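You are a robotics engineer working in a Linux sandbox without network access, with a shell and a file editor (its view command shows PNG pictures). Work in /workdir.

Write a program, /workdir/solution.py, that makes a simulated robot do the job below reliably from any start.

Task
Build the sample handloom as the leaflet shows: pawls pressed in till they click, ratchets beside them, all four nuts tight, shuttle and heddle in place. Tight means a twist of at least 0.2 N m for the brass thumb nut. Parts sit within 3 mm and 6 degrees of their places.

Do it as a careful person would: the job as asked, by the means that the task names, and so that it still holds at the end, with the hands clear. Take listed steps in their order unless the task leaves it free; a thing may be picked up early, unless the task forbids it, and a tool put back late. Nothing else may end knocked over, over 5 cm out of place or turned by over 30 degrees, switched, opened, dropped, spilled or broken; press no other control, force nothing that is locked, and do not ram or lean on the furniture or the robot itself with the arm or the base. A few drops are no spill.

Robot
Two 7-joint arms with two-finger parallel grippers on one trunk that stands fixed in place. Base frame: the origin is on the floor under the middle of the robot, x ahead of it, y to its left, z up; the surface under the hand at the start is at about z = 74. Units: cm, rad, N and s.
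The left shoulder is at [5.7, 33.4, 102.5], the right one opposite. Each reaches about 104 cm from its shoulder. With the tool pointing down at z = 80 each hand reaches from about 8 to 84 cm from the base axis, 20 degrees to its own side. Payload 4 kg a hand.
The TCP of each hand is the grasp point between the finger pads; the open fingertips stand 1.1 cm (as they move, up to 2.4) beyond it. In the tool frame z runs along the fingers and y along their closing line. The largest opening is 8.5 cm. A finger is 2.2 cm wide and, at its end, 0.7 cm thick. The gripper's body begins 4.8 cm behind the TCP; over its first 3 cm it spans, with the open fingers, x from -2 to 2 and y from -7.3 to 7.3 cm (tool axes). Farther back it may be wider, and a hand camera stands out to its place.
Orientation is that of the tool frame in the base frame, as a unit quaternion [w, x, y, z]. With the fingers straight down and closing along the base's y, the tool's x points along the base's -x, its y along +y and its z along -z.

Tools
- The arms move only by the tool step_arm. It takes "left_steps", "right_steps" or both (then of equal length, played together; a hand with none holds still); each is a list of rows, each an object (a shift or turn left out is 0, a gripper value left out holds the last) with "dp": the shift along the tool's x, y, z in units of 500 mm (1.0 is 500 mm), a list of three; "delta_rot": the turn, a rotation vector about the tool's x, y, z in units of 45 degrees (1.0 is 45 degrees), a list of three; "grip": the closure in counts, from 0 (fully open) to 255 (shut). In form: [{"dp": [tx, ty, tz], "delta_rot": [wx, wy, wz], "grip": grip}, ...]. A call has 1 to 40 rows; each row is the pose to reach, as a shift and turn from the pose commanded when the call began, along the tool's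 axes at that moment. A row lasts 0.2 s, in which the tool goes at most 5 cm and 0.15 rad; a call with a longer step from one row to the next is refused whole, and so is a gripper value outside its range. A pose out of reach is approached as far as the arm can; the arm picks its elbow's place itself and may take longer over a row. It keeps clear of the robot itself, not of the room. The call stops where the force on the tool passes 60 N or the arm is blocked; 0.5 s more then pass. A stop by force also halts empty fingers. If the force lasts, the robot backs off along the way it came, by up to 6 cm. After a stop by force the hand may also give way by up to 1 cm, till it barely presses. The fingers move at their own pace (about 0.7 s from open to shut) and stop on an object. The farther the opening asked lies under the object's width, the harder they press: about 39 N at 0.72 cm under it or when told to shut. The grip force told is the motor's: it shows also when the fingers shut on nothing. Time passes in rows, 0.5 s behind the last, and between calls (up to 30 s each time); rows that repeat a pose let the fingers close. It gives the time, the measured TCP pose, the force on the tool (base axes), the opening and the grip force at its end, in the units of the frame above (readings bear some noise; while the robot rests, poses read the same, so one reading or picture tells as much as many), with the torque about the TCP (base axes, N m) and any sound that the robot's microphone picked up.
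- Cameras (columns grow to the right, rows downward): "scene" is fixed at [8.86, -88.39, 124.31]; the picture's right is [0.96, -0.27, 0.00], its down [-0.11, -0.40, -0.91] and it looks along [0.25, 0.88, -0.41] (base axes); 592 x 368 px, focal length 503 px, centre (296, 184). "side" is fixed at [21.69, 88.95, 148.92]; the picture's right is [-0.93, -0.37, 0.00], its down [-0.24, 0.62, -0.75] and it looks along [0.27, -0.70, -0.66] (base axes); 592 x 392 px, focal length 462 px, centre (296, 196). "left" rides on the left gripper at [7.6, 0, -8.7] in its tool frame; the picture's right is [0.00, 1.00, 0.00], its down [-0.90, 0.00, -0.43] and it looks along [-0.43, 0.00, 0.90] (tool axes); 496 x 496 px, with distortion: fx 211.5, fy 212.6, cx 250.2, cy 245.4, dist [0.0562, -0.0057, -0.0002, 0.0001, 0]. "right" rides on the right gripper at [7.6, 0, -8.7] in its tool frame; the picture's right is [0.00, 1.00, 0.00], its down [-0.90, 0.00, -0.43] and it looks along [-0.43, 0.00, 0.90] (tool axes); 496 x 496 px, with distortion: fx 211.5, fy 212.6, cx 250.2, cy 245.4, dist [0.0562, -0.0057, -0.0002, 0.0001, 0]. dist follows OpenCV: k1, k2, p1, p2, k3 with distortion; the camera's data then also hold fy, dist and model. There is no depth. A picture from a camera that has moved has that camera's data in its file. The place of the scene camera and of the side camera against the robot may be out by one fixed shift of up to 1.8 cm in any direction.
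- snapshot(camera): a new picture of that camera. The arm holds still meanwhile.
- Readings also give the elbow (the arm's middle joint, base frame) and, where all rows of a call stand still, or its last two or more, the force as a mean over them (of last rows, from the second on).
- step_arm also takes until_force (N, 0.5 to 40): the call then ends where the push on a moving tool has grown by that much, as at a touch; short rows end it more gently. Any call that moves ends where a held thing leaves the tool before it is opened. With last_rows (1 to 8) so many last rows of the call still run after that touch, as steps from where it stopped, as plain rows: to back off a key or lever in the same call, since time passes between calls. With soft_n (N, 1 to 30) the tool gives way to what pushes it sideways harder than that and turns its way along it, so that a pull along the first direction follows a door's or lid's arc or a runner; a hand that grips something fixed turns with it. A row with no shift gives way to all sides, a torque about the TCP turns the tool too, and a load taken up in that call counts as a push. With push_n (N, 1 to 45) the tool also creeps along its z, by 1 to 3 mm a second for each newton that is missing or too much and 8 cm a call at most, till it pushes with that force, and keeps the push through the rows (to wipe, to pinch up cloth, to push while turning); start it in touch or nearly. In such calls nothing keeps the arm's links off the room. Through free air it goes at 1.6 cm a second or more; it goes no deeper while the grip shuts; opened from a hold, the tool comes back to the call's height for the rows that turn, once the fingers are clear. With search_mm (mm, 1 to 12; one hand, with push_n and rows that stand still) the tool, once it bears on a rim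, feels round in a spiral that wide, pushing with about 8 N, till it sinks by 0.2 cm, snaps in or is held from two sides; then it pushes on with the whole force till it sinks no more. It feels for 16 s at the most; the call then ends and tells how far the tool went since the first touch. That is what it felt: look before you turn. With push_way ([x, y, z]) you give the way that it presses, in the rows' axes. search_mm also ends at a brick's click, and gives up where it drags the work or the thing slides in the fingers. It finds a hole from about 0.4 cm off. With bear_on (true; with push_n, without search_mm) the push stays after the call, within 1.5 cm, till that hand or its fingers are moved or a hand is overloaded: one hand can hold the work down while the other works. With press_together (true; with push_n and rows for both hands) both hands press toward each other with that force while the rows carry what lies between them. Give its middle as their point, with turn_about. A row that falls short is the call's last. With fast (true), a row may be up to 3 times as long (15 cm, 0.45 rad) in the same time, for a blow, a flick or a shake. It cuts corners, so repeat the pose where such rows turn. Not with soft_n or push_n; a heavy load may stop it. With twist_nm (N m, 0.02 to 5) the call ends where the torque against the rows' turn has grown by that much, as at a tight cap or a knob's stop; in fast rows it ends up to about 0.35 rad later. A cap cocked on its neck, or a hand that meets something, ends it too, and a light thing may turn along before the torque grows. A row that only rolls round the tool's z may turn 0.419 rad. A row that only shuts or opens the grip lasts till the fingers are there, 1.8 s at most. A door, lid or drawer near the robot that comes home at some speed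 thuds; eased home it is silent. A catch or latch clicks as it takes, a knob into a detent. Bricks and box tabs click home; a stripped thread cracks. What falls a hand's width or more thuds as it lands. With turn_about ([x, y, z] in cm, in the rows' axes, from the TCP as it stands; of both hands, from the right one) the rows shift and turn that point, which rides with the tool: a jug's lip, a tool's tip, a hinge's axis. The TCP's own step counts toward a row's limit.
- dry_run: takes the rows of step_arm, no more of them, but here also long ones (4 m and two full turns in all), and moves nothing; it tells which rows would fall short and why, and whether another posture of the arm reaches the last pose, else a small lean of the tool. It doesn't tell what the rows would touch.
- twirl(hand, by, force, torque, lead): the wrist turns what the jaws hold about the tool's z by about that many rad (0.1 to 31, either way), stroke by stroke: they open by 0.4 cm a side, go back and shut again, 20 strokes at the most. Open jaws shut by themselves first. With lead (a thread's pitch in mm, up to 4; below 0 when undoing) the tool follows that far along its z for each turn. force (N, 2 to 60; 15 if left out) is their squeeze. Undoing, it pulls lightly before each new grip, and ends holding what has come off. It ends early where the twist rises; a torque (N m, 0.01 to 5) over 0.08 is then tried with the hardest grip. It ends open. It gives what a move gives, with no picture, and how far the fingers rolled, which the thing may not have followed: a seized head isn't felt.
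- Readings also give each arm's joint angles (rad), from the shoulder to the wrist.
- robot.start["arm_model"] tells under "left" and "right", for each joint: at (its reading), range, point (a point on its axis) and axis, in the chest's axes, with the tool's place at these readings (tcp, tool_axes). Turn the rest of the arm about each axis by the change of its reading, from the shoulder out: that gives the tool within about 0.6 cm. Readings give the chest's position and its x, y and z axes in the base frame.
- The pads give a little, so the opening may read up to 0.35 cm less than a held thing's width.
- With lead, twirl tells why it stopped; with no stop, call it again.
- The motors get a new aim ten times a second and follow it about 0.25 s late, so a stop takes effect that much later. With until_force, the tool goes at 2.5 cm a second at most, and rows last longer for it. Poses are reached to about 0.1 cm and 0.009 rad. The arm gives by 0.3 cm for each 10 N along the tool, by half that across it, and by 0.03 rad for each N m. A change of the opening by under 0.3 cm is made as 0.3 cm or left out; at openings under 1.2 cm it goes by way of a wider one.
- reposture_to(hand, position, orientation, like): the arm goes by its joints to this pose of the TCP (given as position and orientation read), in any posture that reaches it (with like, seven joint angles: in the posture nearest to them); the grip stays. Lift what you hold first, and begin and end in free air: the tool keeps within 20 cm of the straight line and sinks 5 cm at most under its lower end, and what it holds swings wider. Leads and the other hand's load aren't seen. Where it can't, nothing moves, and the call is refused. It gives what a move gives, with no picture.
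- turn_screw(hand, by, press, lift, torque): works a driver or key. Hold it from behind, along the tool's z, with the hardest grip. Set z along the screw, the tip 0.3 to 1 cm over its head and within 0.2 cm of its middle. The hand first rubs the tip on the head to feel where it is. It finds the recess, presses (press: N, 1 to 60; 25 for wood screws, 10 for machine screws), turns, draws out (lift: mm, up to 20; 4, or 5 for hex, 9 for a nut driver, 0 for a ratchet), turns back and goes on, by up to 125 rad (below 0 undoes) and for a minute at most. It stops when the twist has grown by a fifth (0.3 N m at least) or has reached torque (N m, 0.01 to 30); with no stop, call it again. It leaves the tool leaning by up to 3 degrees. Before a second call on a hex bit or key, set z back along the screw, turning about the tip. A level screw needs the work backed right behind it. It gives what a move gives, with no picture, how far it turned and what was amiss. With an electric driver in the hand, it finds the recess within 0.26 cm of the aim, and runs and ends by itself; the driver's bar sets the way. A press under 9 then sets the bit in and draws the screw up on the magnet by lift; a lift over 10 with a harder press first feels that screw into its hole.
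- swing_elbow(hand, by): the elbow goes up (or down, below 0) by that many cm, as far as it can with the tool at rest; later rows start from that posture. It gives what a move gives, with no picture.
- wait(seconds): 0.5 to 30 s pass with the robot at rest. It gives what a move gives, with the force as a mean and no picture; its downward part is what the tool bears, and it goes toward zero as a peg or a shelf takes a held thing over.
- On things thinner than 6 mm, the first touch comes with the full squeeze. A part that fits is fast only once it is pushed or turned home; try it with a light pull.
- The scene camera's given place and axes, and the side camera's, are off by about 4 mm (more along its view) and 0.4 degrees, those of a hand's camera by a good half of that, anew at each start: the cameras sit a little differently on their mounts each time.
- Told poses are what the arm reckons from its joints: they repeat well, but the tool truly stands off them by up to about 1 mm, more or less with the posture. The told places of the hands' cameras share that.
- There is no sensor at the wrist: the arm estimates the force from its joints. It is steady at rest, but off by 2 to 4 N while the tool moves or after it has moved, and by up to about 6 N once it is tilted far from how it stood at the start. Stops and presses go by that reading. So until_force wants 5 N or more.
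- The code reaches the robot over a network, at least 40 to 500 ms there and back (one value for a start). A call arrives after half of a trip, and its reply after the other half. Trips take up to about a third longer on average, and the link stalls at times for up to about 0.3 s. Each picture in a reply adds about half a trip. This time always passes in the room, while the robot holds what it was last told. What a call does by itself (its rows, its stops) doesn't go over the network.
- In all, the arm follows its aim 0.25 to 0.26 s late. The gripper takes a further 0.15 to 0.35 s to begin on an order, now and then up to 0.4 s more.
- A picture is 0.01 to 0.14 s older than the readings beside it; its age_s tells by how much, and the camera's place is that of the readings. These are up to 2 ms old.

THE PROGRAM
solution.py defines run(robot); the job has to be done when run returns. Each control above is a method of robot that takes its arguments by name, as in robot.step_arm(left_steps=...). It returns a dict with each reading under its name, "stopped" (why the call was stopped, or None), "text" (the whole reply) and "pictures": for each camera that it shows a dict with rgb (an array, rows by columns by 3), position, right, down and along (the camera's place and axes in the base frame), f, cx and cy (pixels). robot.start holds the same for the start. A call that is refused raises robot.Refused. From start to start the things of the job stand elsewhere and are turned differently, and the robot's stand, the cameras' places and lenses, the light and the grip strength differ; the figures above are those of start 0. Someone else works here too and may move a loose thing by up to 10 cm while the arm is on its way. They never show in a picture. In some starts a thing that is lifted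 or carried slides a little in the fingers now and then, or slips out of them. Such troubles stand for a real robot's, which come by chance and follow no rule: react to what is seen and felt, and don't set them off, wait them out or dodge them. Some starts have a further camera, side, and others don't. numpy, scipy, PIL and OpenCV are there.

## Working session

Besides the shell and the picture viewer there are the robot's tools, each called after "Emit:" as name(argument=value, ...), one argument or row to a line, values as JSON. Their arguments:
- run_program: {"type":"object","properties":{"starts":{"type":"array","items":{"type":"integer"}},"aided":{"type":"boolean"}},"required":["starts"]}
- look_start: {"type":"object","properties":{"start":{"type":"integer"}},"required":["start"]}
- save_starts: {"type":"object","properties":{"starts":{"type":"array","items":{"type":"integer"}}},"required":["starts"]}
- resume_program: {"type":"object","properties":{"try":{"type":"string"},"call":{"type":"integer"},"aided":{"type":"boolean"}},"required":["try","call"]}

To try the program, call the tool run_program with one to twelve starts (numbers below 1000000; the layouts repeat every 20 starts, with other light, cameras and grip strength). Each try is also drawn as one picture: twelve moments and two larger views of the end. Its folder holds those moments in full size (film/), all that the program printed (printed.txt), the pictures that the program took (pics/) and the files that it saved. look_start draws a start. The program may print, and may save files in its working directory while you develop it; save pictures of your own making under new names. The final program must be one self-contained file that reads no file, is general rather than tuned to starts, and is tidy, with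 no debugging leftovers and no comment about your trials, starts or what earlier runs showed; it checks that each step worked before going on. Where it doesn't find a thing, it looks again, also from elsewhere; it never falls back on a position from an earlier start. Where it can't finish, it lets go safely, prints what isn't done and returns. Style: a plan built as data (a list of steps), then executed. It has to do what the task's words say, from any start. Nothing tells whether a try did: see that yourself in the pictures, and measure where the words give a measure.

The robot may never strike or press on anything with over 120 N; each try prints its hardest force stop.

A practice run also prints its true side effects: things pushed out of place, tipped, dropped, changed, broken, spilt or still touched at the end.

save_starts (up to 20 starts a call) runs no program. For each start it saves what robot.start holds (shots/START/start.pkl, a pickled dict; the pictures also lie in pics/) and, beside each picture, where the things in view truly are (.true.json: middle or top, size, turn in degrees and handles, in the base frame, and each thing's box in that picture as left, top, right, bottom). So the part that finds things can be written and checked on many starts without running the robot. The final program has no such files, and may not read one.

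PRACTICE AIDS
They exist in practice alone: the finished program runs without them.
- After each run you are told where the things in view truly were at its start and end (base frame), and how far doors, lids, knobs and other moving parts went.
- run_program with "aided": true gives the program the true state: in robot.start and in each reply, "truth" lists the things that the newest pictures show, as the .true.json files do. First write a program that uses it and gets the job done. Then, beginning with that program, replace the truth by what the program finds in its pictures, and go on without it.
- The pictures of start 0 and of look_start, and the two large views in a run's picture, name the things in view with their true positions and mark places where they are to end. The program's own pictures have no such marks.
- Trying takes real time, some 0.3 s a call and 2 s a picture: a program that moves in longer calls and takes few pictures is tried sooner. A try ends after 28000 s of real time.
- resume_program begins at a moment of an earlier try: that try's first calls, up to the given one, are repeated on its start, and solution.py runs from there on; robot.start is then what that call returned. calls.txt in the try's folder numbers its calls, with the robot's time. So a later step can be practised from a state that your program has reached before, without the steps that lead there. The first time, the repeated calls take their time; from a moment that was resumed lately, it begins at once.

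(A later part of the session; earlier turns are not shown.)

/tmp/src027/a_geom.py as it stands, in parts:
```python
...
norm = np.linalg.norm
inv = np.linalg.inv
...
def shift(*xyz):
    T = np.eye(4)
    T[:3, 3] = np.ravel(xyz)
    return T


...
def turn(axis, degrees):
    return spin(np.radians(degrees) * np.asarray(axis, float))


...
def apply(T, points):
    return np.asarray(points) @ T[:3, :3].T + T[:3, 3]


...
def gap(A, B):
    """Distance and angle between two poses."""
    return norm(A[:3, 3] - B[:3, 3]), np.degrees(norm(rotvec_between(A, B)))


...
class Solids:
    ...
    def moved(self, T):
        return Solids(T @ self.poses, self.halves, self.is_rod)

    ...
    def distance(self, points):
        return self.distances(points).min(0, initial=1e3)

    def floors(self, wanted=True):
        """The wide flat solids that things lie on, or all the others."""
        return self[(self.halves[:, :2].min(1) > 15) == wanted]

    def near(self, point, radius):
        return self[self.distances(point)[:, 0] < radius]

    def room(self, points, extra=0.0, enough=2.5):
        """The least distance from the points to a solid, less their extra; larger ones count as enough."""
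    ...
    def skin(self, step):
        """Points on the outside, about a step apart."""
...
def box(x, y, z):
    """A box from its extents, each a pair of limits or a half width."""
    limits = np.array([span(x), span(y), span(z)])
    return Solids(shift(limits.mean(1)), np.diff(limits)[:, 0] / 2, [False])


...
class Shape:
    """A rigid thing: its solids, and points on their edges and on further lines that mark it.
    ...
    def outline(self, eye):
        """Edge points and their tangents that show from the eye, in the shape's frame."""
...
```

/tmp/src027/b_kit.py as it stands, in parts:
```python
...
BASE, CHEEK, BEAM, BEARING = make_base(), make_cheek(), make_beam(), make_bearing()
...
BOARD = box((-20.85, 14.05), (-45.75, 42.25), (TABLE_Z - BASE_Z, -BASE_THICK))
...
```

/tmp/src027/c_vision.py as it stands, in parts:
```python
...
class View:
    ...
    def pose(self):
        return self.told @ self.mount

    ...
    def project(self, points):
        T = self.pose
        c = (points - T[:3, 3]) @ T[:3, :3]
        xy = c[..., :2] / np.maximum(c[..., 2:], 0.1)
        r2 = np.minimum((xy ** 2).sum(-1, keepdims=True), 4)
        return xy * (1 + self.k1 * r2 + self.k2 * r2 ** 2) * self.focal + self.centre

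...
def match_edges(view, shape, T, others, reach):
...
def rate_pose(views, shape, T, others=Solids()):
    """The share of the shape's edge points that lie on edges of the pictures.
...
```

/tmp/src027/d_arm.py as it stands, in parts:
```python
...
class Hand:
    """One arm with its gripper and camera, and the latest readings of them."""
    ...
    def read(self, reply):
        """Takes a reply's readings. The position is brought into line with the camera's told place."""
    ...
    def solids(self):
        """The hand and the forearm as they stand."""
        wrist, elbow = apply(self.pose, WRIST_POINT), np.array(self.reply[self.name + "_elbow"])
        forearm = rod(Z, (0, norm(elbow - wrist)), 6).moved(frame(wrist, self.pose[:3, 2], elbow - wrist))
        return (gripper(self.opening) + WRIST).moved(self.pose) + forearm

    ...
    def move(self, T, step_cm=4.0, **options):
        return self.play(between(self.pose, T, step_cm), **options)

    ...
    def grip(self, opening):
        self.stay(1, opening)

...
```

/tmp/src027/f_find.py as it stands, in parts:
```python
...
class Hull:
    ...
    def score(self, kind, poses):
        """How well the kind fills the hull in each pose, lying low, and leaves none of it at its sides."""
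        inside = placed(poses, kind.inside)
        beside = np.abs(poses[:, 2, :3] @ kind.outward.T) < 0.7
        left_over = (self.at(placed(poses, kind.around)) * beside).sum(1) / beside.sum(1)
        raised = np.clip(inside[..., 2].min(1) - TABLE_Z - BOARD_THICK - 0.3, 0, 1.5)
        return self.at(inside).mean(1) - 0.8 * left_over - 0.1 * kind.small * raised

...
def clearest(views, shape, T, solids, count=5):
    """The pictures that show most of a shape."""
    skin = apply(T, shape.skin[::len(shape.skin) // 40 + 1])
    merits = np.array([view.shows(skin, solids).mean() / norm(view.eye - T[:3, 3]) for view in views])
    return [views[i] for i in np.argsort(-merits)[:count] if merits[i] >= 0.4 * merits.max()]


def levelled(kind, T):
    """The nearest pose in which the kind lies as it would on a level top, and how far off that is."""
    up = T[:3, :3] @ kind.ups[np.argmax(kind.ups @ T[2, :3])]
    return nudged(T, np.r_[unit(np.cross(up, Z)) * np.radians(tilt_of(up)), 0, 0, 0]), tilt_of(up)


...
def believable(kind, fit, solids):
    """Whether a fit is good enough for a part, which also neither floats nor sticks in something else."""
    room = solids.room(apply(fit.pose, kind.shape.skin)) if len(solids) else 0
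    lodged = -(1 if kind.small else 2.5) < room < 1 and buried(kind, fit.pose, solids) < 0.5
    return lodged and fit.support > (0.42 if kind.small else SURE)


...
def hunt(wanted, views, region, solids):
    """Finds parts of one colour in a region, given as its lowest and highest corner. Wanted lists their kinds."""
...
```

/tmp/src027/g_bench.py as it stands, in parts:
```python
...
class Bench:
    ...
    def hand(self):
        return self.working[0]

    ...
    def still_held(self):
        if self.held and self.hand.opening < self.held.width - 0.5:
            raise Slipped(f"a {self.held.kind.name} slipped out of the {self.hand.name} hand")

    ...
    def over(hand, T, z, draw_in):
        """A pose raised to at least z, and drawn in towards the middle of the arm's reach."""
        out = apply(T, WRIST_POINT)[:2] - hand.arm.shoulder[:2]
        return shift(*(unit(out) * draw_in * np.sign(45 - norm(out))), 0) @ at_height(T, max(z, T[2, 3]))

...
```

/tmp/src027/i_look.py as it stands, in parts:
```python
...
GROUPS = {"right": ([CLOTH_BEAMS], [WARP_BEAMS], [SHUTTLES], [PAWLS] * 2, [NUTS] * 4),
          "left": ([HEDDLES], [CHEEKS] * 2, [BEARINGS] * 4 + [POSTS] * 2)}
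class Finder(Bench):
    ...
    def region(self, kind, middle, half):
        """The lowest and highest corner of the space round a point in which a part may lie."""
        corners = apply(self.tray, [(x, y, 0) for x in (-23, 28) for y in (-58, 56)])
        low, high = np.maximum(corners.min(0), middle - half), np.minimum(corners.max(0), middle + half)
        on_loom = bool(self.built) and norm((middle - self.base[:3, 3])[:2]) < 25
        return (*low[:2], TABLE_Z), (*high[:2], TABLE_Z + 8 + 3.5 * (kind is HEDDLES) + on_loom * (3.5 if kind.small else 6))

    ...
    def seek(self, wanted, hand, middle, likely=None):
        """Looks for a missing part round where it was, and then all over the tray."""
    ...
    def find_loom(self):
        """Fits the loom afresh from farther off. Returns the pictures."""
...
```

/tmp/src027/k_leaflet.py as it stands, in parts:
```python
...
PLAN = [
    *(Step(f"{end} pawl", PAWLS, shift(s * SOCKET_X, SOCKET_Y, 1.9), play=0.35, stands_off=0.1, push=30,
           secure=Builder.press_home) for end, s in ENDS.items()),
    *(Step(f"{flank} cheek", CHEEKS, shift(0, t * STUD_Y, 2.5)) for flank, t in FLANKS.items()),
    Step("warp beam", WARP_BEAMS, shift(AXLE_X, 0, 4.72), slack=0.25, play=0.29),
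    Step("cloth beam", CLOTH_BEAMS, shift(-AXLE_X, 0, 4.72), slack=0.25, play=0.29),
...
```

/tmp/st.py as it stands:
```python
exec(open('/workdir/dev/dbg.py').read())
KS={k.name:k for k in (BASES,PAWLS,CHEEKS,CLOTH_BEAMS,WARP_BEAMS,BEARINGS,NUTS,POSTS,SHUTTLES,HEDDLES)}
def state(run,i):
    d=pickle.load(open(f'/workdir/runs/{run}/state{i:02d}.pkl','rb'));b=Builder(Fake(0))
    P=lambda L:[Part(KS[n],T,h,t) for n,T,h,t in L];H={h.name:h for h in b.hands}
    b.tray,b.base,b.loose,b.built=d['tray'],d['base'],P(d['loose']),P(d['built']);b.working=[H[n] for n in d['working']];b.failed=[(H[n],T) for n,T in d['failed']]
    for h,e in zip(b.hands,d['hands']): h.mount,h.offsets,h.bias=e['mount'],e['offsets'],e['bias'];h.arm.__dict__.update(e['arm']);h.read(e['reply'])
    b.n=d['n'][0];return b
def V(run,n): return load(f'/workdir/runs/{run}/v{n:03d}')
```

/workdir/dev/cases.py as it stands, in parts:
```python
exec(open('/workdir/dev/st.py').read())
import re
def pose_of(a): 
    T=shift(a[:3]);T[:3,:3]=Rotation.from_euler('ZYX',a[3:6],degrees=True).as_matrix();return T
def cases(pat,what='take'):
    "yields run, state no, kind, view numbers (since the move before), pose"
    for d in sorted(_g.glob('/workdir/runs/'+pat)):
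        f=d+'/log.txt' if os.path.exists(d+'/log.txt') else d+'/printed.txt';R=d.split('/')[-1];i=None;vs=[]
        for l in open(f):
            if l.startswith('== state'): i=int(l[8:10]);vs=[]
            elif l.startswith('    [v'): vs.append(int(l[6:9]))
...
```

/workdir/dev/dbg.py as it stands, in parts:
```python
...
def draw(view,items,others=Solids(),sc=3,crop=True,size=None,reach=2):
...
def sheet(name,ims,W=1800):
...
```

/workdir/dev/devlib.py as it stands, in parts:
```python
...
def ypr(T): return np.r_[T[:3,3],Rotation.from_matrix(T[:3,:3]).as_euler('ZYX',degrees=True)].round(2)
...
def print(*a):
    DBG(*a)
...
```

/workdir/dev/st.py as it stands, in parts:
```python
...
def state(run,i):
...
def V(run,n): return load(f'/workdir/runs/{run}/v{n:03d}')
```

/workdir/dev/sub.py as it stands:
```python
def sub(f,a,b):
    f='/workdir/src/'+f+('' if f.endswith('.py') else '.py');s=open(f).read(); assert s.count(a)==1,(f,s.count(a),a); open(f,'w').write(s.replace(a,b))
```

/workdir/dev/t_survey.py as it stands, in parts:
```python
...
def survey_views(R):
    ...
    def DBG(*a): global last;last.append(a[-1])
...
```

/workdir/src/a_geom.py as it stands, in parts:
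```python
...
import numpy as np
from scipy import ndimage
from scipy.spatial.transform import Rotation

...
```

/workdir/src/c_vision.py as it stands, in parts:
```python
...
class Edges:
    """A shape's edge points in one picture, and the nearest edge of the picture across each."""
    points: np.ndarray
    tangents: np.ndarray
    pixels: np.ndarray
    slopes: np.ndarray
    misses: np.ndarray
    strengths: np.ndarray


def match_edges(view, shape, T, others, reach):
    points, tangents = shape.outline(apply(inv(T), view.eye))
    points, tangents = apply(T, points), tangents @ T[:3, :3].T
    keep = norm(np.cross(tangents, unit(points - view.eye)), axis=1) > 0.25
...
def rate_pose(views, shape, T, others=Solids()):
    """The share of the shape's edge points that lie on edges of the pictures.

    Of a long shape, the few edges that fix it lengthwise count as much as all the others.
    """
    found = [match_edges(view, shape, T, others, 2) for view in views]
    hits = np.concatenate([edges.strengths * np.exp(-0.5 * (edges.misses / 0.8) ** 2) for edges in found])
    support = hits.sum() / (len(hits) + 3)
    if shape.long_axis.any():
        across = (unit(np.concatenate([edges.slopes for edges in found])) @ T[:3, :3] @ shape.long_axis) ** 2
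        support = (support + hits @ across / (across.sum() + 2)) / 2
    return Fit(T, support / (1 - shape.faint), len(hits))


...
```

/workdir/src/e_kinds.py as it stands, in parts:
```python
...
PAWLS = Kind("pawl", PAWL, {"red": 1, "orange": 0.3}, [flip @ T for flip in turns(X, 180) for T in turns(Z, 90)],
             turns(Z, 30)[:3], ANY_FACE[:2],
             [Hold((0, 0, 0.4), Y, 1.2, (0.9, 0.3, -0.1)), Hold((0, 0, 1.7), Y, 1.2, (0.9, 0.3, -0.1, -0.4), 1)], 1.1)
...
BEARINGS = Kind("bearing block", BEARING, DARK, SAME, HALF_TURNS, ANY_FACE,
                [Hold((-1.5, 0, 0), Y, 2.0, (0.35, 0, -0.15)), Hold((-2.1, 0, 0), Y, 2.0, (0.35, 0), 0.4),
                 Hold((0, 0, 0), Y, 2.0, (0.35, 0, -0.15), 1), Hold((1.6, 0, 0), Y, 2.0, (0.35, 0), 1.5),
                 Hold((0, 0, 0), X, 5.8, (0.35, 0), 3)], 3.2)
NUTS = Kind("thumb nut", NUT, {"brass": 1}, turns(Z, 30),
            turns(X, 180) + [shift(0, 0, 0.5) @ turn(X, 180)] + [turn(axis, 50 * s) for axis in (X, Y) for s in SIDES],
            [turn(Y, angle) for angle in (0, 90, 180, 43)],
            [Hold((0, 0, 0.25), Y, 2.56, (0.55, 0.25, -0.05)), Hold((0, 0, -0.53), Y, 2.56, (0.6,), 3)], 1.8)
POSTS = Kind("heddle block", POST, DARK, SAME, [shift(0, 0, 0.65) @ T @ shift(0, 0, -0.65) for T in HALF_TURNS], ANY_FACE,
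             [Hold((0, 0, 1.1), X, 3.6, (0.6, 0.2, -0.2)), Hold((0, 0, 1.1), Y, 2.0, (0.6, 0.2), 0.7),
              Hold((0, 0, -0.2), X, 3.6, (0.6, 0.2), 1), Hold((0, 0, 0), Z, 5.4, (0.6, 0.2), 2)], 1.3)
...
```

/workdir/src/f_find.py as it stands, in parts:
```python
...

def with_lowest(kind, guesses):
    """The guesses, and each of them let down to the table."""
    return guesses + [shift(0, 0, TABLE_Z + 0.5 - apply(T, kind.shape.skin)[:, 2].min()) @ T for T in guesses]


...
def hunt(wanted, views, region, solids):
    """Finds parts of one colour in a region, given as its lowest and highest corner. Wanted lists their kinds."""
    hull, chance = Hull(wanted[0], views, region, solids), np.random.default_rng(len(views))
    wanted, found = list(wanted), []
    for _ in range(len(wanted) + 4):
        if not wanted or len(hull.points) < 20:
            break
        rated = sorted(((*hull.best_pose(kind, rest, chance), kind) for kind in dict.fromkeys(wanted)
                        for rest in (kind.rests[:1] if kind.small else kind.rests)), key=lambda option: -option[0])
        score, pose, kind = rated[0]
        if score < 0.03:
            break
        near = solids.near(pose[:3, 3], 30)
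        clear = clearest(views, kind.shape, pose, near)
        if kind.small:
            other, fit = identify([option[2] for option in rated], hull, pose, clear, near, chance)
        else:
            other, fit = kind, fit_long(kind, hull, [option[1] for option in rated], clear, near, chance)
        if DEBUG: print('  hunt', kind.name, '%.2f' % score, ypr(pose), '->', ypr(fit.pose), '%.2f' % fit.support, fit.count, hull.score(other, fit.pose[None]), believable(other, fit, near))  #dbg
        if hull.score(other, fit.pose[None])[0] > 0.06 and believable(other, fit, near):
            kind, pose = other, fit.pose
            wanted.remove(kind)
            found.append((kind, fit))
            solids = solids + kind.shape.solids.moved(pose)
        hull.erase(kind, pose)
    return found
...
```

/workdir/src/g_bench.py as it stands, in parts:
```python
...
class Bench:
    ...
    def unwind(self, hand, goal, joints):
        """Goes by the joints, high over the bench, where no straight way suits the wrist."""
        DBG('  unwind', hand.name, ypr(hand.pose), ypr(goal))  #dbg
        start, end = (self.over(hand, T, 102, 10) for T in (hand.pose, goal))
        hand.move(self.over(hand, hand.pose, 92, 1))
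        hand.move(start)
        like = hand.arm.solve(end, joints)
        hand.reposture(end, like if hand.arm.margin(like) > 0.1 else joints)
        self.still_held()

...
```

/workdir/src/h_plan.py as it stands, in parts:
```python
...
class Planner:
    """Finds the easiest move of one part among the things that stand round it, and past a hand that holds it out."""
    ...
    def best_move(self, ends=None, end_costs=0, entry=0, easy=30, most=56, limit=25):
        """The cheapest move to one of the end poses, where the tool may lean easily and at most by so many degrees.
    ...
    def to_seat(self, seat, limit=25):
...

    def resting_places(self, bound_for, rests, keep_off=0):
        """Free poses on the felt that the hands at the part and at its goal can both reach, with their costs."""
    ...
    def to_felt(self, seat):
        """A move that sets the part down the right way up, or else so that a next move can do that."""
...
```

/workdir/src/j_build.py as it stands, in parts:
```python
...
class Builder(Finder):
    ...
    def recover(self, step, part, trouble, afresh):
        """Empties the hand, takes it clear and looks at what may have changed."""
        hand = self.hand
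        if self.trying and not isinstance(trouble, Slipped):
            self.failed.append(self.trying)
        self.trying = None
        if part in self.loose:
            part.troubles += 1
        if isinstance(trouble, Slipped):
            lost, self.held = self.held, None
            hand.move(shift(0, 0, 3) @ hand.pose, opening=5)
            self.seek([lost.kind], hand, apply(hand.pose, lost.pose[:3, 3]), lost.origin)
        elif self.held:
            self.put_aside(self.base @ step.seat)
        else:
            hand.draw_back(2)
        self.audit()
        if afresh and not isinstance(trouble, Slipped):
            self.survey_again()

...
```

```bash
cd /workdir && for r in 181 162 173; do echo == $r; grep "thumb nut\|^move.* nut\|^time" runs/027_start$r/log.txt | grep -v "^time" | cut -c1-150; done
```

```text
== 181
found thumb nut [60.65 -46.8 75.3 -5.48 90 0] 0.78
found thumb nut [49.16 -45.05 75.57 0 0 0] 0.81
found thumb nut [32.58 -49.51 75.02 -58.01 28.13 -180] 0.63
found thumb nut [39.12 -48.37 75.5 0 0 0] 0.89
examined thumb nut [39.16 -48.38 75.53 0 0 0] 0.76 2
move back left nut right True 0.05 [39.16 -48.38 77.64 60 0 180] [52.06 8.82 85.71 59.79 0 -180] (0 0 0.25) 3.96
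  confirm thumb nut [0 0.39 -1.22] [-0.01 -0.1 -0.09] 0.86 151
  confirm thumb nut [0 0.16 -0.77] [-0.01 -0.04 -0.02] 0.76 138
examined thumb nut [49.14 -45.07 75.58 0 0 0] 0.79 2
move front left nut right True 0.05 [49.14 -45.07 77.69 -60 0 -180] [37.66 8.92 85.71 -60.33 0 -180] (0 0 0.25) 3.96
  confirm thumb nut [0 -0.21 0.48] [-0.02 -0.05 -0.01] 0.84 150
  confirm thumb nut [0 -0.91 0.39] [-0.04 -0.02 -0.04] 0.80 138
examined thumb nut [60.6 -46.78 75.15 173.59 90 180] 0.78 2
move back right nut right False 17.70 [60.84 -46.81 77.01 -6.41 0 180] [41.91 -28.75 77.96 -6.44 0 -180] (0 0 0.25) 3.96
examined thumb nut [41.76 -28.8 75.97 173.12 90 -180] 0.81 2
move back right nut right False 17.24 [43.08 -28.96 77.83 -6.88 30 180] [41.66 -30.18 77.52 89.97 -45 -180] (0 0 0.25) 3.96
examined thumb nut [41.65 -28.93 75.51 0 0 0] 0.79 2
move back right nut right True 0.05 [41.65 -28.93 77.62 60 0 180] [51.96 -14.17 85.71 59.62 0 180] (0 0 0.25) 3.96
  confirm thumb nut [0.01 -0.71 -1.4] [-0.01 -0.05 -0.06] 0.86 151
  confirm thumb nut [0 -0.69 0.46] [-0.03 -0 -0.04] 0.75 141
examined thumb nut [32.67 -49.39 75.02 -89.95 43 0] 0.85 2
move front right nut right False 4.62 [32.67 -50.43 76.84 90.05 -28 180] [40.4 -28.3 77.64 59.97 15 -180] (0 0 0.25) 3.96
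examined thumb nut [40.11 -28.79 75.46 0 0 0] 0.81 2
move front right nut right True 0.14 [40.11 -28.79 77.57 30 0 -180] [37.65 -14.11 85.71 29.79 0 180] (0 0 0.25) 3.96
  confirm thumb nut [0 0.56 0.74] [-0.03 -0.03 -0.02] 0.83 151
  confirm thumb nut [0 -0.48 -0.98] [-0.01 -0.02 -0.05] 0.76 140
== 162
found thumb nut [54.96 -40.38 74.75 0 0 0] 0.71
found thumb nut [50.45 -36.26 75.56 0 0 0] 0.75
found thumb nut [70.03 -36.1 75.55 0 0 0] 0.75
found thumb nut [79.87 -38.18 75.21 -5.79 90 0] 0.65
examined thumb nut [50.39 -36.27 75.52 0 0 0] 0.72 2
move back left nut right False 3.84 [50.39 -36.27 77.62 60 0 -180] [46.43 5.11 77.71 0.18 0 -180] (0 0 0.25) 3.96
examined thumb nut [46.45 5.17 75.59 0 0 0] 0.78 2
move back left nut left True 0.07 [46.45 5.17 77.69 180 0 180] [69.03 17.74 85.71 179.86 0 180] (0 0 0.25) 3.96
  confirm thumb nut [0 -0.92 -0.35] [-0.01 0.02 -0.1] 0.77 151
  confirm thumb nut [0 -1.32 -0.17] [-0.03 -0.02 0] 0.74 140
examined thumb nut [54.87 -40.36 74.69 0 0 0] 0.71 2
move front left nut right True 1.04 [54.87 -40.36 76.8 90 0 180] [54.61 17.8 85.71 89.74 0 -180] (0 0 0.25) 3.96
  confirm thumb nut [0.01 -1.71 -0.89] [0.03 -0.02 -0.1] 0.76 150
  confirm thumb nut [0 0.89 0.34] [-0.02 -0.02 0] 0.80 139
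examined thumb nut [70 -36.19 75.49 0 0 0] 0.70 2
move back right nut right True 0.35 [70 -36.19 77.6 120 0 180] [68.91 -5.29 85.71 119.89 0 -180] (0 0 0.25) 3.96
  confirm thumb nut [0.02 -1.81 -1.04] [-0 -0.04 -0.05] 0.76 151
  confirm thumb nut [-0.01 -0.35 1.36] [-0.03 0 -0.08] 0.74 140
examined thumb nut [79.89 -38.22 75.28 -6.1 89.99 0] 0.72 2
move front right nut right False 19.23 [79.67 -38.19 77.07 -6.1 -15.01 180] [61.41 -18.63 77.9 -65.92 -15 -180] (0 0 0.25) 3.96
examined thumb nut [61.52 -18.87 76.01 -66.15 90 0] 0.64 2
move front right nut right False 16.74 [62.24 -20.49 77.54 113.85 -45 -180] [60.49 -18.85 77.86 -179.82 30 180] (0 0 0.25) 3.96
examined thumb nut [61.25 -18.81 75.53 0 0 0] 0.74 2
move front right nut right True 0.07 [61.25 -18.81 77.64 150 0 180] [54.55 -5.34 85.71 150.08 0 -180] (0 0 0.25) 3.96
  confirm thumb nut [-0.01 -1.42 0.77] [0.01 0 -0.1] 0.74 150
  confirm thumb nut [-0.01 -1.88 0.45] [0.04 0 -0.1] 0.61 138
== 173
found thumb nut [46.97 -39.83 74.72 0 0 0] 0.76
found thumb nut [59.05 -33.01 75.53 0 0 0] 0.74
found thumb nut [35.51 -39.55 74.9 0 0 0.01] 0.71
found thumb nut [53.46 -40.32 74.74 0 0 0] 0.78
examined thumb nut [59.07 -33.08 75.57 0 0 0] 0.75 2
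move back left nut right False 2.95 [59.07 -33.08 77.68 60 0 180] [46.5 -16.66 77.71 60.37 0 -180] (0 0 0.25) 3.96
examined thumb nut [46.5 -16.65 75.52 0 0 0] 0.79 2
move back left nut left True 0.05 [46.5 -16.65 77.62 -60 0 180] [56.72 19.08 85.71 -60.75 0 -180] (0 0 0.25) 3.96
  confirm thumb nut [0 0.41 0.35] [-0.04 -0 -0.1] 0.79 151
  confirm thumb nut [0 0.03 1.05] [-0.01 0.05 -0.07] 0.75 139
examined thumb nut [53.46 -40.38 74.72 0 0 0] 0.78 2
move front left nut right True 0.07 [53.46 -40.38 76.83 90 0 180] [42.17 19.18 85.71 89.42 0 -180] (0 0 0.25) 3.96
  confirm thumb nut [0 -0.22 -0.83] [0.02 -0.04 -0.08] 0.80 149
  confirm thumb nut [0 0.97 0.13] [-0.01 -0 -0.01] 0.71 140
examined thumb nut [46.96 -39.85 74.71 0 0 0] 0.77 2
move back right nut right True 0.08 [46.96 -39.85 76.82 90 0 -180] [56.48 -3.74 85.71 89.72 0 -180] (0 0 0.25) 3.96
  confirm thumb nut [0 -0.07 -1.57] [-0 -0.01 -0.07] 0.81 150
  confirm thumb nut [0 0.26 0.47] [-0.02 0 -0.07] 0.70 140
examined thumb nut [35.49 -39.36 74.79 -97 8.73 0] 0.81 2
move front right nut right False 3.62 [35.44 -39.72 77.17 -7 0 -171.27] [43.51 -18.68 78.01 0.37 0 180] (0 0 0.25) 3.96
examined thumb nut [43.53 -18.6 75.62 0 0 0] 0.76 2
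move front right nut right True 0.04 [43.53 -18.6 77.73 60 0 180] [42.01 -3.82 85.71 59.73 0 180] (0 0 0.25) 3.96
  confirm thumb nut [0 0.34 0.43] [0.01 -0.01 -0.04] 0.77 151
  confirm thumb nut [0 -0.85 -0.46] [0.01 -0.01 -0.02] 0.75 140
```

```bash
cd /workdir && cat > /tmp/a.py <<'EOF'
exec(open('/workdir/dev/cases.py').read())
DEBUG=True
R='027_start169';b=state(R,9)
p=[p for p in b.loose if p.kind is BEARINGS][0];b.loose.remove(p)
b.base=V(R,99).d['base']
for vs,mid,likely in ((range(99,103),(43.3,-3.3,90),None),(range(109,113),(35.3,5.5,76.8),None),(range(113,116),(41.06,19.37,83),None),(range(119,123),(40.09,21.3,76.6),None)):
    views=[V(R,n) for n in vs];print(vs)
    half=(14 if len(views)==4 else 6)+BEARING.size
    f=hunt([BEARINGS],views,b.region(BEARINGS,np.array(mid),half),b.solids())
    print([(ypr(x.pose),x.support) for _,x in f])
ims=[draw(V(R,n),[(BEARING,pose_of(np.array([40.09,21.3,76.63,0.1,-4.46,-104.04])))],b.solids(),size=330) for n in (113,114,115,116,117)]
ims+=[raw(V(R,n),2,(40.09,21.3,76.63),80) for n in (113,114,115,116,117)]
sheet('a',ims,1700)
EOF
OMP_NUM_THREADS=1 python3 -W ignore /tmp/a.py | grep -v "^     "
```

```text
range(99, 103)
  hunt bearing block 0.43 [55.59  2.06 75.4  91.07  0.    0.  ] -> [ 54.45   1.    77.11 -25.76  34.02 165.68] 0.69 308 [0.203] True
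[(array([ 54.45,   1.  ,  77.11, -25.76,  34.02, 165.68]), np.float64(0.6913407934948822))]
range(109, 113)
  hunt bearing block 0.51 [40.66 19.39 83.19 -5.01  0.    0.  ] -> [ 41.25  19.05  83.78 167.57  18.72  58.  ] 0.49 178 [0.449] True
[(array([ 41.25,  19.05,  83.78, 167.57,  18.72,  58.  ]), np.float64(0.48605605852573364))]
range(113, 116)
  hunt bearing block 0.52 [40.96 19.86 82.9  -2.05  0.    0.  ] -> [  40.85   19.84   83.36  178.6    -1.6  -178.91] 0.40 328 [0.44] False
  hunt bearing block 0.21 [46.98 21.89 75.19 -6.82  0.    0.  ] -> [47.15 21.95 78.11  2.51 38.85 97.23] 0.51 218 [-0.046] True
  hunt bearing block 0.22 [  39.65   21.73   75.67 -168.15    0.      0.  ] -> [  40.1    21.29   76.64   -0.03   -4.55 -104.89] 0.71 121 [0.092] True
[(array([  40.1 ,   21.29,   76.64,   -0.03,   -4.55, -104.89]), np.float64(0.7119279738426452))]
range(119, 123)
  hunt bearing block 0.59 [ 34.41  33.41  75.25 -49.14   0.     0.  ] -> [ 34.3   33.78  75.29 129.23   0.    -0.01] 0.85 307 [0.521] True
[(array([ 34.3 ,  33.78,  75.29, 129.23,   0.  ,  -0.01]), np.float64(0.8500190343789248))]
```

View /workdir/v/a.png

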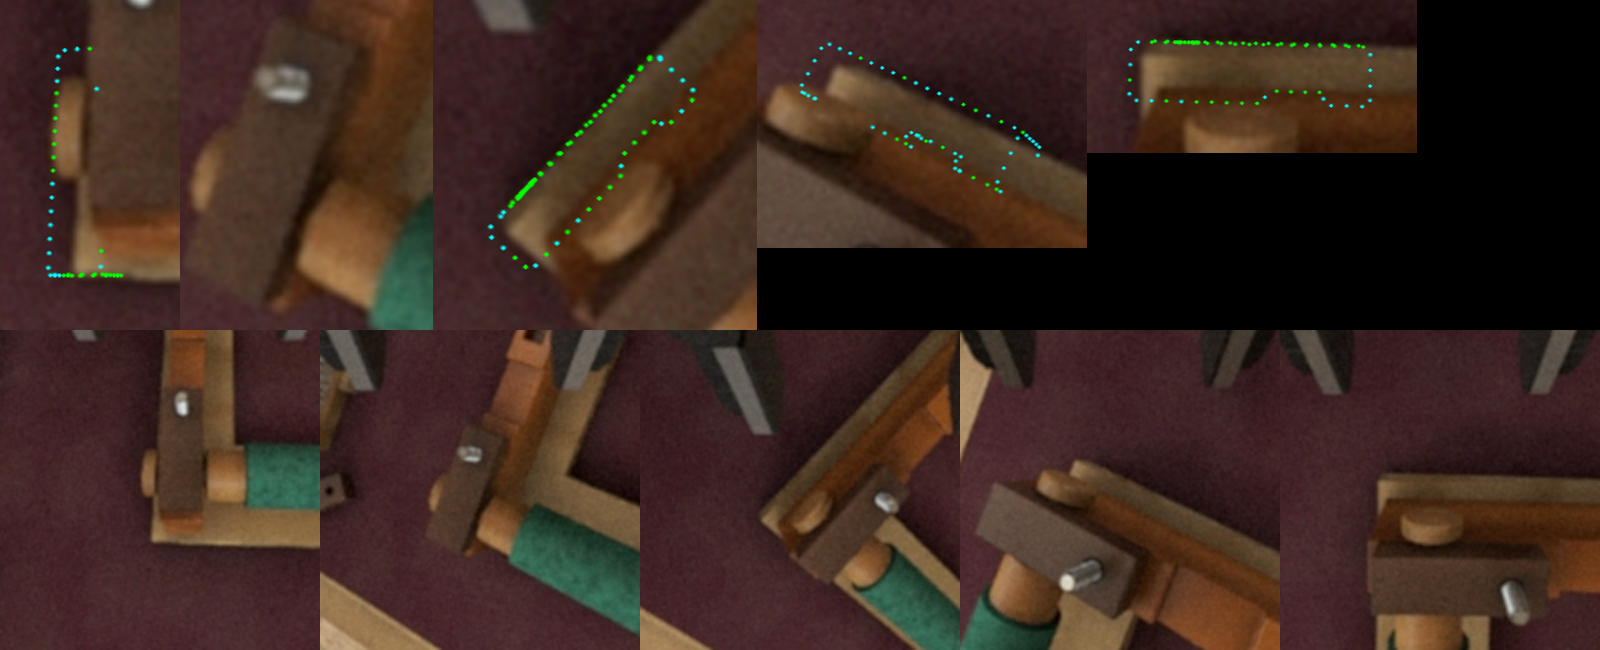

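```bash
cd /workdir && cat dev/t_survey.py; cat > /tmp/own.py <<'EOF'
def own_support(views, shape, T, solids):
    """The support of a pose, less what it has from the edges of the known things round it."""
    around = solids.floors(False).near(T[:3, 3], shape.size + 6)
    known, hits = Shape(around + box(0.1, 0.1, 0.1), step=0.2), []
    for view in views:
        edges, lines = match_edges(view, shape, T, solids, 2), view.project(known.outline(view.eye)[0])
        hits.append(edges.strengths * np.exp(-0.5 * (edges.misses / 0.8) ** 2) * (KDTree(lines).query(edges.pixels)[0] > 2))
    return np.concatenate(hits).mean()
from scipy.spatial import KDTree
EOF
cat > /tmp/b.py <<'EOF'
exec(open('/workdir/dev/cases.py').read());exec(open('/tmp/own.py').read())
import random
random.seed(1)
# phantoms: hunt for a part that is not there, in the pictures taken round the loom
for R in sys.argv[1:]:
    L=open(f'/workdir/runs/{R}/log.txt').read().split('\n')
    for i in (7,10,14,17):
        b=state(R,i);views=[V(R,n) for n in range(b.n-5,b.n+1)];views=[v for v in views if v.d['held'] is None and norm(v.eye-b.base[:3,3])<40]
        if len(views)<2: continue
        for kind in (BEARINGS,POSTS,NUTS):
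            sol=b.solids();t0=time.process_time()
            for k,f in hunt([kind],views,b.region(kind,b.base[:3,3],18),sol):
                t1=time.process_time();cl=clearest(views,k.shape,f.pose,sol)
                print(R,i,len(views),k.name,ypr(inv(b.base)@f.pose).round(1),'%.2f own %.2f'%(f.support,own_support(cl,k.shape,f.pose,sol)),f.count,'%.1f %.2f'%(t1-t0,time.process_time()-t1),flush=True)
EOF
OMP_NUM_THREADS=1 timeout 550 python3 -W ignore /tmp/b.py 027_start169 027_start172 027_start175
```

```text
exec(open('/workdir/dev/cases.py').read());exec(open('/workdir/dev/gt.py').read())
def survey_views(R):
    f=f'/workdir/runs/{R}/log.txt';f=f if os.path.exists(f) else f'/workdir/runs/{R}/printed.txt'
    b=state(R,0);out={};vs=[];H={h.name:h for h in b.hands}
    for l in open(f):
        if l.startswith('    [v'): vs.append(int(l[6:9]))
        if l.startswith('calibrated'):
            n=l.split()[1];k=vs[-1];out[n]=[V(R,i) for i in range(k-3,k+1+len(SWEEPS[n]))]
            for i,v in enumerate(out[n]):
                v.mount=H[n].mount
                if i<4: v.told[:3,3]+=H[n].bias
            if n=='left': break
    b.base=b.tray.copy();b.loose=[];return b,out
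def judge(kind,T,G):
    g=min([g for g in G if g[1] is kind.shape],key=lambda g:gap(g[2],T)[0]);d=gap(g[2],T)[0];a=min(gap(g[2]@t,T)[1] for t in kind.twins)
    good=(d<0.7 or kind is NUTS and d>4) and (kind is NUTS and d>4 or ((a<4 or kind is NUTS and a<9) if g[3]<3 else abs(tilt_of(T[:3,2])-g[3])<6))
    return '' if good else '!%s %.2f/%.0f t%.0f~%d '%(kind.name[:9],d,a,tilt_of(T[:3,2]),g[3])
if __name__=='__main__' and 'lib' not in globals():
  DEBUG='-v' in sys.argv;only=[a for a in sys.argv[2:] if a!='-v']
  for d in sorted(_g.glob('/workdir/runs/'+sys.argv[1])):
    R=d.split('/')[-1];k=int(R.split('start')[1])%20;b,VS=survey_views(R);G=gt(k);o=[];t0=time.process_time()
    def DBG(*a): global last;last.append(a[-1])
    for hand in b.hands[::-1]:
        for wanted in map(list,GROUPS[hand.name]):
            if only and not any(x in wanted[0].name for x in only): continue
            n=len(b.loose);last=[];b.collect(wanted,VS[hand.name],apply(b.tray,(0,30*hand.side,0)),np.array((30,28,0)))
            o.append(' '.join(judge(p.kind,p.pose,G)+('%.2f'%s)[1:] for p,s in zip(b.loose[n:],last))+''.join(' MISSING '+w.name for w in wanted))
    print(R,' | '.join(o),'%.0fs'%(time.process_time()-t0),flush=True)
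027_start169 7 2 bearing block [ 13.1   9.4  -1.3  92.2  -0.  -90. ] 0.72 own 0.63 126 2.3 0.10
027_start169 7 2 heddle block [ 12.5  10.2   1.1  90.1 -27.4   2.8] 0.59 own 0.57 200 9.4 0.11
027_start169 10 3 bearing block [  -8.9  -11.     6.8 -177.6    4.    -0.9] 0.52 own 0.14 173 9.6 0.12
027_start169 10 3 heddle block [  -8.2  -10.5    7.8  141.4  -44.4 -130. ] 0.44 own 0.12 231 12.2 0.13
027_start169 14 5 bearing block [  -7.5  -12.8    3.3 -162.3   85.9  -73.6] 0.79 own 0.01 95 22.0 0.14
027_start169 14 5 heddle block [ -7.6 -14.1   1.5  92.9   1.7   1.2] 0.47 own 0.07 166 16.3 0.16
027_start169 17 3 bearing block [   5.1   -7.4    0.7  151.5  -40.6 -161.7] 0.61 own 0.13 113 9.6 0.24
027_start172 7 3 bearing block [  9.2  11.9   7.4 179.2  -1.7  86. ] 0.52 own 0.09 195 10.7 0.06
027_start172 7 3 heddle block [ 13.6   5.4   1.4 -91.   14.4  -6.6] 0.50 own 0.08 232 9.6 0.11
027_start172 10 2 bearing block [ -7.3 -13.2   7.8   1.4  -0.  -90. ] 0.48 own 0.07 199 9.5 0.09
027_start172 10 2 heddle block [  -7.4  -12.5    7.1 -138.4  -53.1  132.3] 0.47 own 0.19 209 18.9 0.12
027_start172 14 5 thumb nut [  -7.2  -11.5    8.  -177.7    0.1    1.9] 0.55 own 0.22 376 4.6 0.08
027_start172 17 3 bearing block [  6.   -5.5   0.4 -82.7  12.1 121. ] 0.60 own 0.11 194 5.2 0.14
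027_start175 7 3 bearing block [  9.2  11.7   6.7  -0.9 -10.8   5.4] 0.53 own 0.17 193 8.4 0.07
027_start175 10 3 bearing block [  -9.7  -11.9    6.7 -176.2   -3.6  -29.7] 0.44 own 0.09 200 10.3 0.10
027_start175 10 3 heddle block [-10.6 -12.4   7.5  82.1  58.8 -98.2] 0.44 own 0.05 263 10.7 0.10
027_start175 14 5 bearing block [  -2.8    7.2    0.1  150.8   22.7 -144.6] 0.64 own 0.11 198 20.6 0.08
027_start175 14 5 heddle block [ -9.  -15.4   1.    8.8  43.    3.3] 0.43 own 0.21 211 8.8 0.12
027_start175 17 2 bearing block [-10.6 -11.2   7.4  41.8 -49.5 -58. ] 0.49 own 0.19 130 7.7 0.18
```

```bash
cd /workdir && cat > /tmp/c.py <<'EOF'
exec(open('/workdir/dev/cases.py').read());exec(open('/tmp/own.py').read())
# own support of true parts in the survey's pictures
lib=1;exec(open('/workdir/dev/t_survey.py').read())
for d in sorted(_g.glob('/workdir/runs/027_*')):
    R=d.split('/')[-1];_,VS=survey_views(R);b=state(R,0);b.base=b.tray.copy();o=[]
    for p in b.loose:
        views=VS['left' if p.kind in sum(GROUPS['left'],[]) else 'right'];sol=b.solids(p);cl=clearest(views,p.kind.shape,p.pose,sol)
        o.append('%s%.0f/%.0f'%(p.kind.name[0]+p.kind.name[-1],100*rate_pose(cl,p.kind.shape,p.pose,sol).support,100*own_support(cl,p.kind.shape,p.pose,sol)))
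    print(R[-3:],' '.join(o),flush=True)
EOF
OMP_NUM_THREADS=1 timeout 550 python3 -W ignore /tmp/c.py
```

```text
162 cm81/74 wm78/69 se66/55 pl72/58 pl65/55 tt71/72 tt75/75 tt74/75 tt63/59 he84/60 ck84/80 ck82/76 bk83/84 bk84/84 bk82/82 bk81/82 hk74/61 hk76/76
163 cm76/71 wm79/69 se69/58 pl70/62 pl69/60 tt73/73 tt79/80 tt66/60 tt49/49 he86/57 ck80/76 ck82/73 bk81/82 bk84/85 bk87/86 bk86/87 hk79/64 hk79/78
164 cm87/75 wm82/73 se84/71 pl70/61 pl68/59 tt82/83 tt74/75 tt74/75 tt79/80 he88/62 ck84/79 ck83/81 bk88/89 bk84/84 hk82/81 hk81/80 bk86/86 bk88/84
167 cm82/73 wm80/70 se82/66 pl73/65 pl69/58 tt78/78 tt78/79 tt85/86 tt79/79 he87/60 ck80/78 ck79/76 bk89/89 bk86/85 bk86/87 hk79/80 bk83/83 hk71/58
168 cm91/80 wm92/79 se80/70 pl76/64 pl73/63 tt81/82 tt78/79 tt74/75 tt80/81 he85/64 ck78/76 ck86/80 bk85/85 bk81/81 bk81/82 bk86/84 hk76/62 hk82/82
169 cm71/65 wm69/64 se76/63 pl67/61 pl59/51 tt76/77 tt74/75 tt78/79 tt76/76 he83/55 ck81/77 ck82/77 bk86/87 bk87/88 bk82/83 bk81/79 hk75/75 hk76/61
170 cm80/69 wm70/60 se75/63 pl70/59 pl68/61 tt75/76 tt71/72 tt71/72 tt59/60 he85/57 ck79/72 ck81/78 bk78/79 bk79/79 bk84/85 hk75/63 hk86/87 bk79/79
172 cm84/75 wm86/75 se78/70 pl74/63 pl74/65 tt81/82 tt75/76 tt77/77 tt79/80 he77/54 ck80/79 ck79/74 bk85/86 bk85/84 bk80/77 hk84/84 bk80/80 hk76/62
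173 cm75/66 wm69/60 se71/59 pl66/59 pl60/53 tt76/77 tt75/76 tt71/72 tt77/78 he74/53 ck77/75 ck74/72 bk78/78 bk80/80 bk85/85 bk86/85 hk74/73 hk74/66
175 cm78/72 wm83/72 se77/65 pl71/60 pl78/63 tt78/79 tt82/83 tt81/82 tt76/77 he87/55 ck83/79 ck81/72 bk86/86 bk81/81 bk80/80 bk85/84 hk78/71 hk85/85
180 cm81/72 wm82/71 se82/66 pl69/61 pl67/59 tt78/78 tt82/83 tt84/85 tt79/80 he86/55 ck81/77 ck79/66 bk74/74 bk71/71 bk74/67 bk76/77 hk73/73 hk75/76
181 cm92/79 wm89/77 se85/74 pl80/70 pl80/69 tt78/79 tt80/81 tt61/62 tt88/89 he75/53 ck76/75 ck79/73 bk81/80 bk79/80 bk84/85 bk81/78 hk71/56 hk72/73
```

```bash
cd /workdir && python3 - <<'EOF'
exec(open('/workdir/dev/sub.py').read())
sub('a_geom','from scipy import ndimage\n','from scipy.spatial import KDTree\n')
sub('c_vision','''    strengths: np.ndarray

''','''    strengths: np.ndarray

    def hits(self):
        return self.strengths * np.exp(-0.5 * (self.misses / 0.8) ** 2)

''')
sub('c_vision','''    hits = np.concatenate([edges.strengths * np.exp(-0.5 * (edges.misses / 0.8) ** 2) for edges in found])
''','''    hits = np.concatenate([edges.hits() for edges in found])
''')
sub('f_find','''def with_lowest(kind, guesses):''','''def has_own_edges(views, shape, T, solids):
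    """Whether a shape shows in a pose by edges other than those of the known things round it."""
    around = solids.floors(False).near(T[:3, 3], shape.size + 6)
    if not len(around):
        return True
    known, hits = Shape(around, step=0.2), []
    for view in views:
        edges, lines = match_edges(view, shape, T, solids, 2), view.project(known.outline(view.eye)[0])
        hits.append(edges.hits() * (KDTree(lines).query(edges.pixels)[0] > 2))
    return np.concatenate(hits).mean() > 0.28


def with_lowest(kind, guesses):''')
sub('f_find','''        if hull.score(other, fit.pose[None])[0] > 0.06 and believable(other, fit, near):
''','''        coloured = hull.score(other, fit.pose[None])[0] > 0.06
        if coloured and believable(other, fit, near) and has_own_edges(clear, other.shape, fit.pose, near):
''')
sub('g_bench','''        hand.move(self.over(hand, hand.pose, 92, 1))
        hand.move(start)
''','''        for T in (self.over(hand, hand.pose, 92, 1), start):
            hand.move(T)
            self.still_held()
''')
sub('j_build','''            hand.move(shift(0, 0, 3) @ hand.pose, opening=5)
            self.seek([lost.kind], hand, apply(hand.pose, lost.pose[:3, 3]), lost.origin)
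''','''            where = apply(hand.pose, lost.pose[:3, 3])
            hand.move(shift(0, 0, 3) @ hand.pose, opening=5)
            self.find_loom()
            self.seek([lost.kind], hand, where, lost.origin)
''')
EOF
grep -n ndimage src/* dev/*.py | head -3
cat > /tmp/b.py <<'EOF'
exec(open('/workdir/dev/cases.py').read())
DEBUG=False
for R in sys.argv[1:]:
    for i in (7,10,14,17):
        b=state(R,i);views=[V(R,n) for n in range(b.n-5,b.n+1)];views=[v for v in views if v.d['held'] is None and norm(v.eye-b.base[:3,3])<40]
        if len(views)<2: continue
        for kind in (BEARINGS,NUTS):
            sol=b.solids();t0=time.process_time()
            f=hunt([kind],views,b.region(kind,b.base[:3,3],18),sol)
            print(R,i,len(views),kind.name,[(ypr(inv(b.base)@x.pose).round(1),round(x.support,2)) for _,x in f],'%.0fs'%(time.process_time()-t0),flush=True)
EOF
OMP_NUM_THREADS=1 timeout 550 python3 -W ignore /tmp/b.py 027_start169 027_start172
```

```text
027_start169 7 2 bearing block [(array([ 13.1,   9.4,  -1.3,  92.2,  -0. , -90. ]), np.float64(0.72))] 2s
027_start169 7 2 thumb nut [] 0s
027_start169 10 3 bearing block [] 36s
027_start169 10 3 thumb nut [] 0s
027_start169 14 5 bearing block [] 52s
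027_start169 14 5 thumb nut [] 9s
027_start169 17 3 bearing block [] 45s
027_start169 17 3 thumb nut [] 3s
027_start172 7 3 bearing block [] 22s
027_start172 7 3 thumb nut [] 0s
027_start172 10 2 bearing block [] 45s
027_start172 10 2 thumb nut [] 0s
027_start172 14 5 bearing block [] 86s
027_start172 14 5 thumb nut [] 16s
027_start172 17 3 bearing block [] 41s
027_start172 17 3 thumb nut [] 2s
```

```bash
cd /workdir && cat > dev/drill2.py <<'EOF'
# practice: small parts let fall once on their way
_play=Hand.play;_D={}
def play(s,poses,opening=None,**o):
    b=_G.get('b');held=b and b.held
    if held and held.trace is not None and s is b.hand and not o and b.to_do:
        if 'rng' not in _D: _D['rng']=np.random.default_rng(int(abs(b.tray[1,3])*1e4))
        name=b.to_do[0].name
        if name not in _D: _D[name]=_D['rng'].uniform(2,48) if _D['rng'].random()<ODDS.get(held.kind.name,0) else 1e9
        at=s.pose
        for k,T in enumerate(poses):
            _D[name]-=gap(at,T)[0];at=T
            if _D[name]<0 and k<len(poses)-1:
                _D[name]=1e9;DBG('DROP',ypr(T@held.pose))
                _play(s,poses[:k+1]);_play(s,poses[k+1:k+3],held.width+1.2);s.grip(0)
                return 'left the tool'
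    return _play(s,poses,opening,**o)
Hand.play=play
ODDS={'pawl':0.7,'bearing block':0.25,'thumb nut':0.4,'heddle block':0.35}
EOF
cat dev/devlib.py; export OMP_NUM_THREADS=1; timeout 500 python3 -W ignore dev/t_chain.py pawl '027_start1[67]*'; timeout 100 python3 -W ignore dev/t_survey.py '027_start181'
```

```text
import pickle, time, resource
np.set_printoptions(precision=2,suppress=True,linewidth=170)
def ypr(T): return np.r_[T[:3,3],Rotation.from_matrix(T[:3,:3]).as_euler('ZYX',degrees=True)].round(2)
def brief(rep):
    skip=('left_','right_','chest','left joints','right joints')
    return ' | '.join(l for l in rep['text'].split('\n') if not l.startswith(skip))
def keep(view,name,**kw):
    pickle.dump(dict(rgb=cv2.imencode('.png',view.rgb)[1],told=view.told,mount=view.mount.copy(),blockers=(view.blockers.poses,view.blockers.halves,view.blockers.is_rod),**kw),open(name+'.pkl','wb'))
def down(x,y,z,yaw=0): return shift(x,y,z)@turn(Z,yaw)@DOWN
def fmt(a):
    if isinstance(a,(float,np.floating)): return '%.2f'%a
    if isinstance(a,np.ndarray): return '['+' '.join(('%.2f'%x).rstrip('0').rstrip('.') for x in np.ravel(a)+0.0)+']'
    if isinstance(a,tuple): return '('+' '.join(fmt(x) for x in a)+')'
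    return str(a)
import builtins
def DBG(*a): builtins.print(*[fmt(x) for x in a],file=open('log.txt','a'))
def print(*a):
    DBG(*a)
    if not (str(a[0]).endswith(': done') or str(a[0]).startswith(('   ','=='))): builtins.print(*a,flush=True)
027_start162 rest 1 [46. -4.] l20.6 lean45>44 tilt0|r0.4 lean0>0 tilt0|OK cpu1
027_start163 rest 1 [ 36. -13.] NONE(shove True) cpu10
027_start164 rest 1 [ 30. -17.] NONE(shove False) cpu9
027_start167 rest 1 [26. -2.] r15.6 lean45>44 tilt0|l0.3 lean0>0 tilt0|OK cpu1
027_start168 rest 1 [ 47. -19.] NONE(shove True) cpu9
027_start169 rest 1 [33.  3.] NONE(shove True) cpu8
027_start170 rest 1 [ 47. -15.] l20.7 lean45>44 tilt0|r0.4 lean0>0 tilt0|OK cpu1
027_start172 rest 1 [41. -2.] NONE(shove True) cpu6
027_start173 rest 1 [26.  0.] NONE(shove True) cpu5
027_start175 rest 1 [45.  1.] NONE(shove True) cpu8
027_start181 .92 | .91 | .85 | .80 .80 | .78 .81 !thumb nut 0.24/152 t152~46 .63 .89 | .75 | .76 .79 | .81 .79 .84 .83 .71 .72 27s
```

```bash
cd /workdir && cat > /tmp/a.py <<'EOF'
exec(open('/workdir/dev/st.py').read())
kind=PAWLS;rng=np.random.default_rng(1)
for d in sorted(_g.glob('/workdir/runs/027_start1[67]*')):
    run_=d.split('/')[-1];i=0;rest=kind.rests[1]
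    b=state(run_,i);step=PLAN[i];parts=[p for p in b.loose if p.kind is kind];p=parts[rng.integers(len(parts))];sol=b.solids(p)
    for _ in range(300):
        T=turn(Z,rng.uniform(0,360))@rest;xy=p.pose[:2,3]+rng.normal(0,3,2)
        z=74.8 if BOARD.moved(b.tray).distance(np.r_[xy,74.4][None])[0]<-0.3 else 74.0
        T[:3,3]=*xy,z-(kind.shape.skin@T[2,:3]).min()
        if sol.room(apply(T,kind.shape.skin))>-0.02: break
    p.pose=T;P=Planner(b,p);m=P.best_move();seat=b.base@step.seat
    print(run_,ypr(inv(b.tray)@T).round(1),'room %.1f'%sol.floors(False).room(apply(T,kind.shape.skin)),'take',m.cost,'seat',P.to_seat(seat).cost)
    if m.hand:
        rests=[(levelled(kind,shift(-T[:3,3])@T)[0],5)];e,c=P.resting_places(seat[:3,3],rests);mv=P.best_move(e,c,1)
        print('   lying->lying',len(e),mv.cost, P.to_felt(seat).cost)
EOF
OMP_NUM_THREADS=1 timeout 500 python3 -W ignore /tmp/a.py
```

```text
027_start162 [-18.5 -11.   -1.  -76.3  -0.   90. ] room 0.1 take 1.846351789658247 seat 21.043386101200134
   lying->lying 48 25 18.087181150091915
027_start163 [-14.  -15.   -1.  174.8  -0.   90. ] room 0.7 take 3.6292138417130393 seat 25
   lying->lying 54 25 1000.0
027_start164 [-15.  -14.4  -1.  -29.6  -0.   90. ] room 0.2 take 25 seat 25
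027_start167 [-18.6  -4.2  -1.  -71.2  -0.   90. ] room 0.8 take 1.8432456399890174 seat 16.319863167520246
   lying->lying 54 25 13.077259726113242
027_start168 [-17.  -16.6  -1.  -50.    0.   90. ] room 0.5 take 0.6343062993961698 seat 25
   lying->lying 54 25 1000.0
027_start169 [-16.3  -4.5  -1.   77.6   0.   90. ] room 0.3 take 25 seat 25
027_start170 [ -18.1  -17.2   -1.  -118.    -0.    90. ] room 0.4 take 0.5503841594870104 seat 21.131054940763207
   lying->lying 46 25 18.17297585356699
027_start172 [-18.4  -4.5  -1.  -41.3   0.   90. ] room 0.2 take 1.9925146287422777 seat 25
   lying->lying 48 25 1000.0
027_start173 [-23.8  -7.2  -1.8 151.3   0.   90. ] room 2.5 take 0.5987339071632709 seat 25
   lying->lying 54 25 1000.0
027_start175 [-19.2 -11.4  -1.  135.5  -0.   90. ] room 0.1 take 3.686282054392562 seat 25
   lying->lying 44 25 1000.0
```

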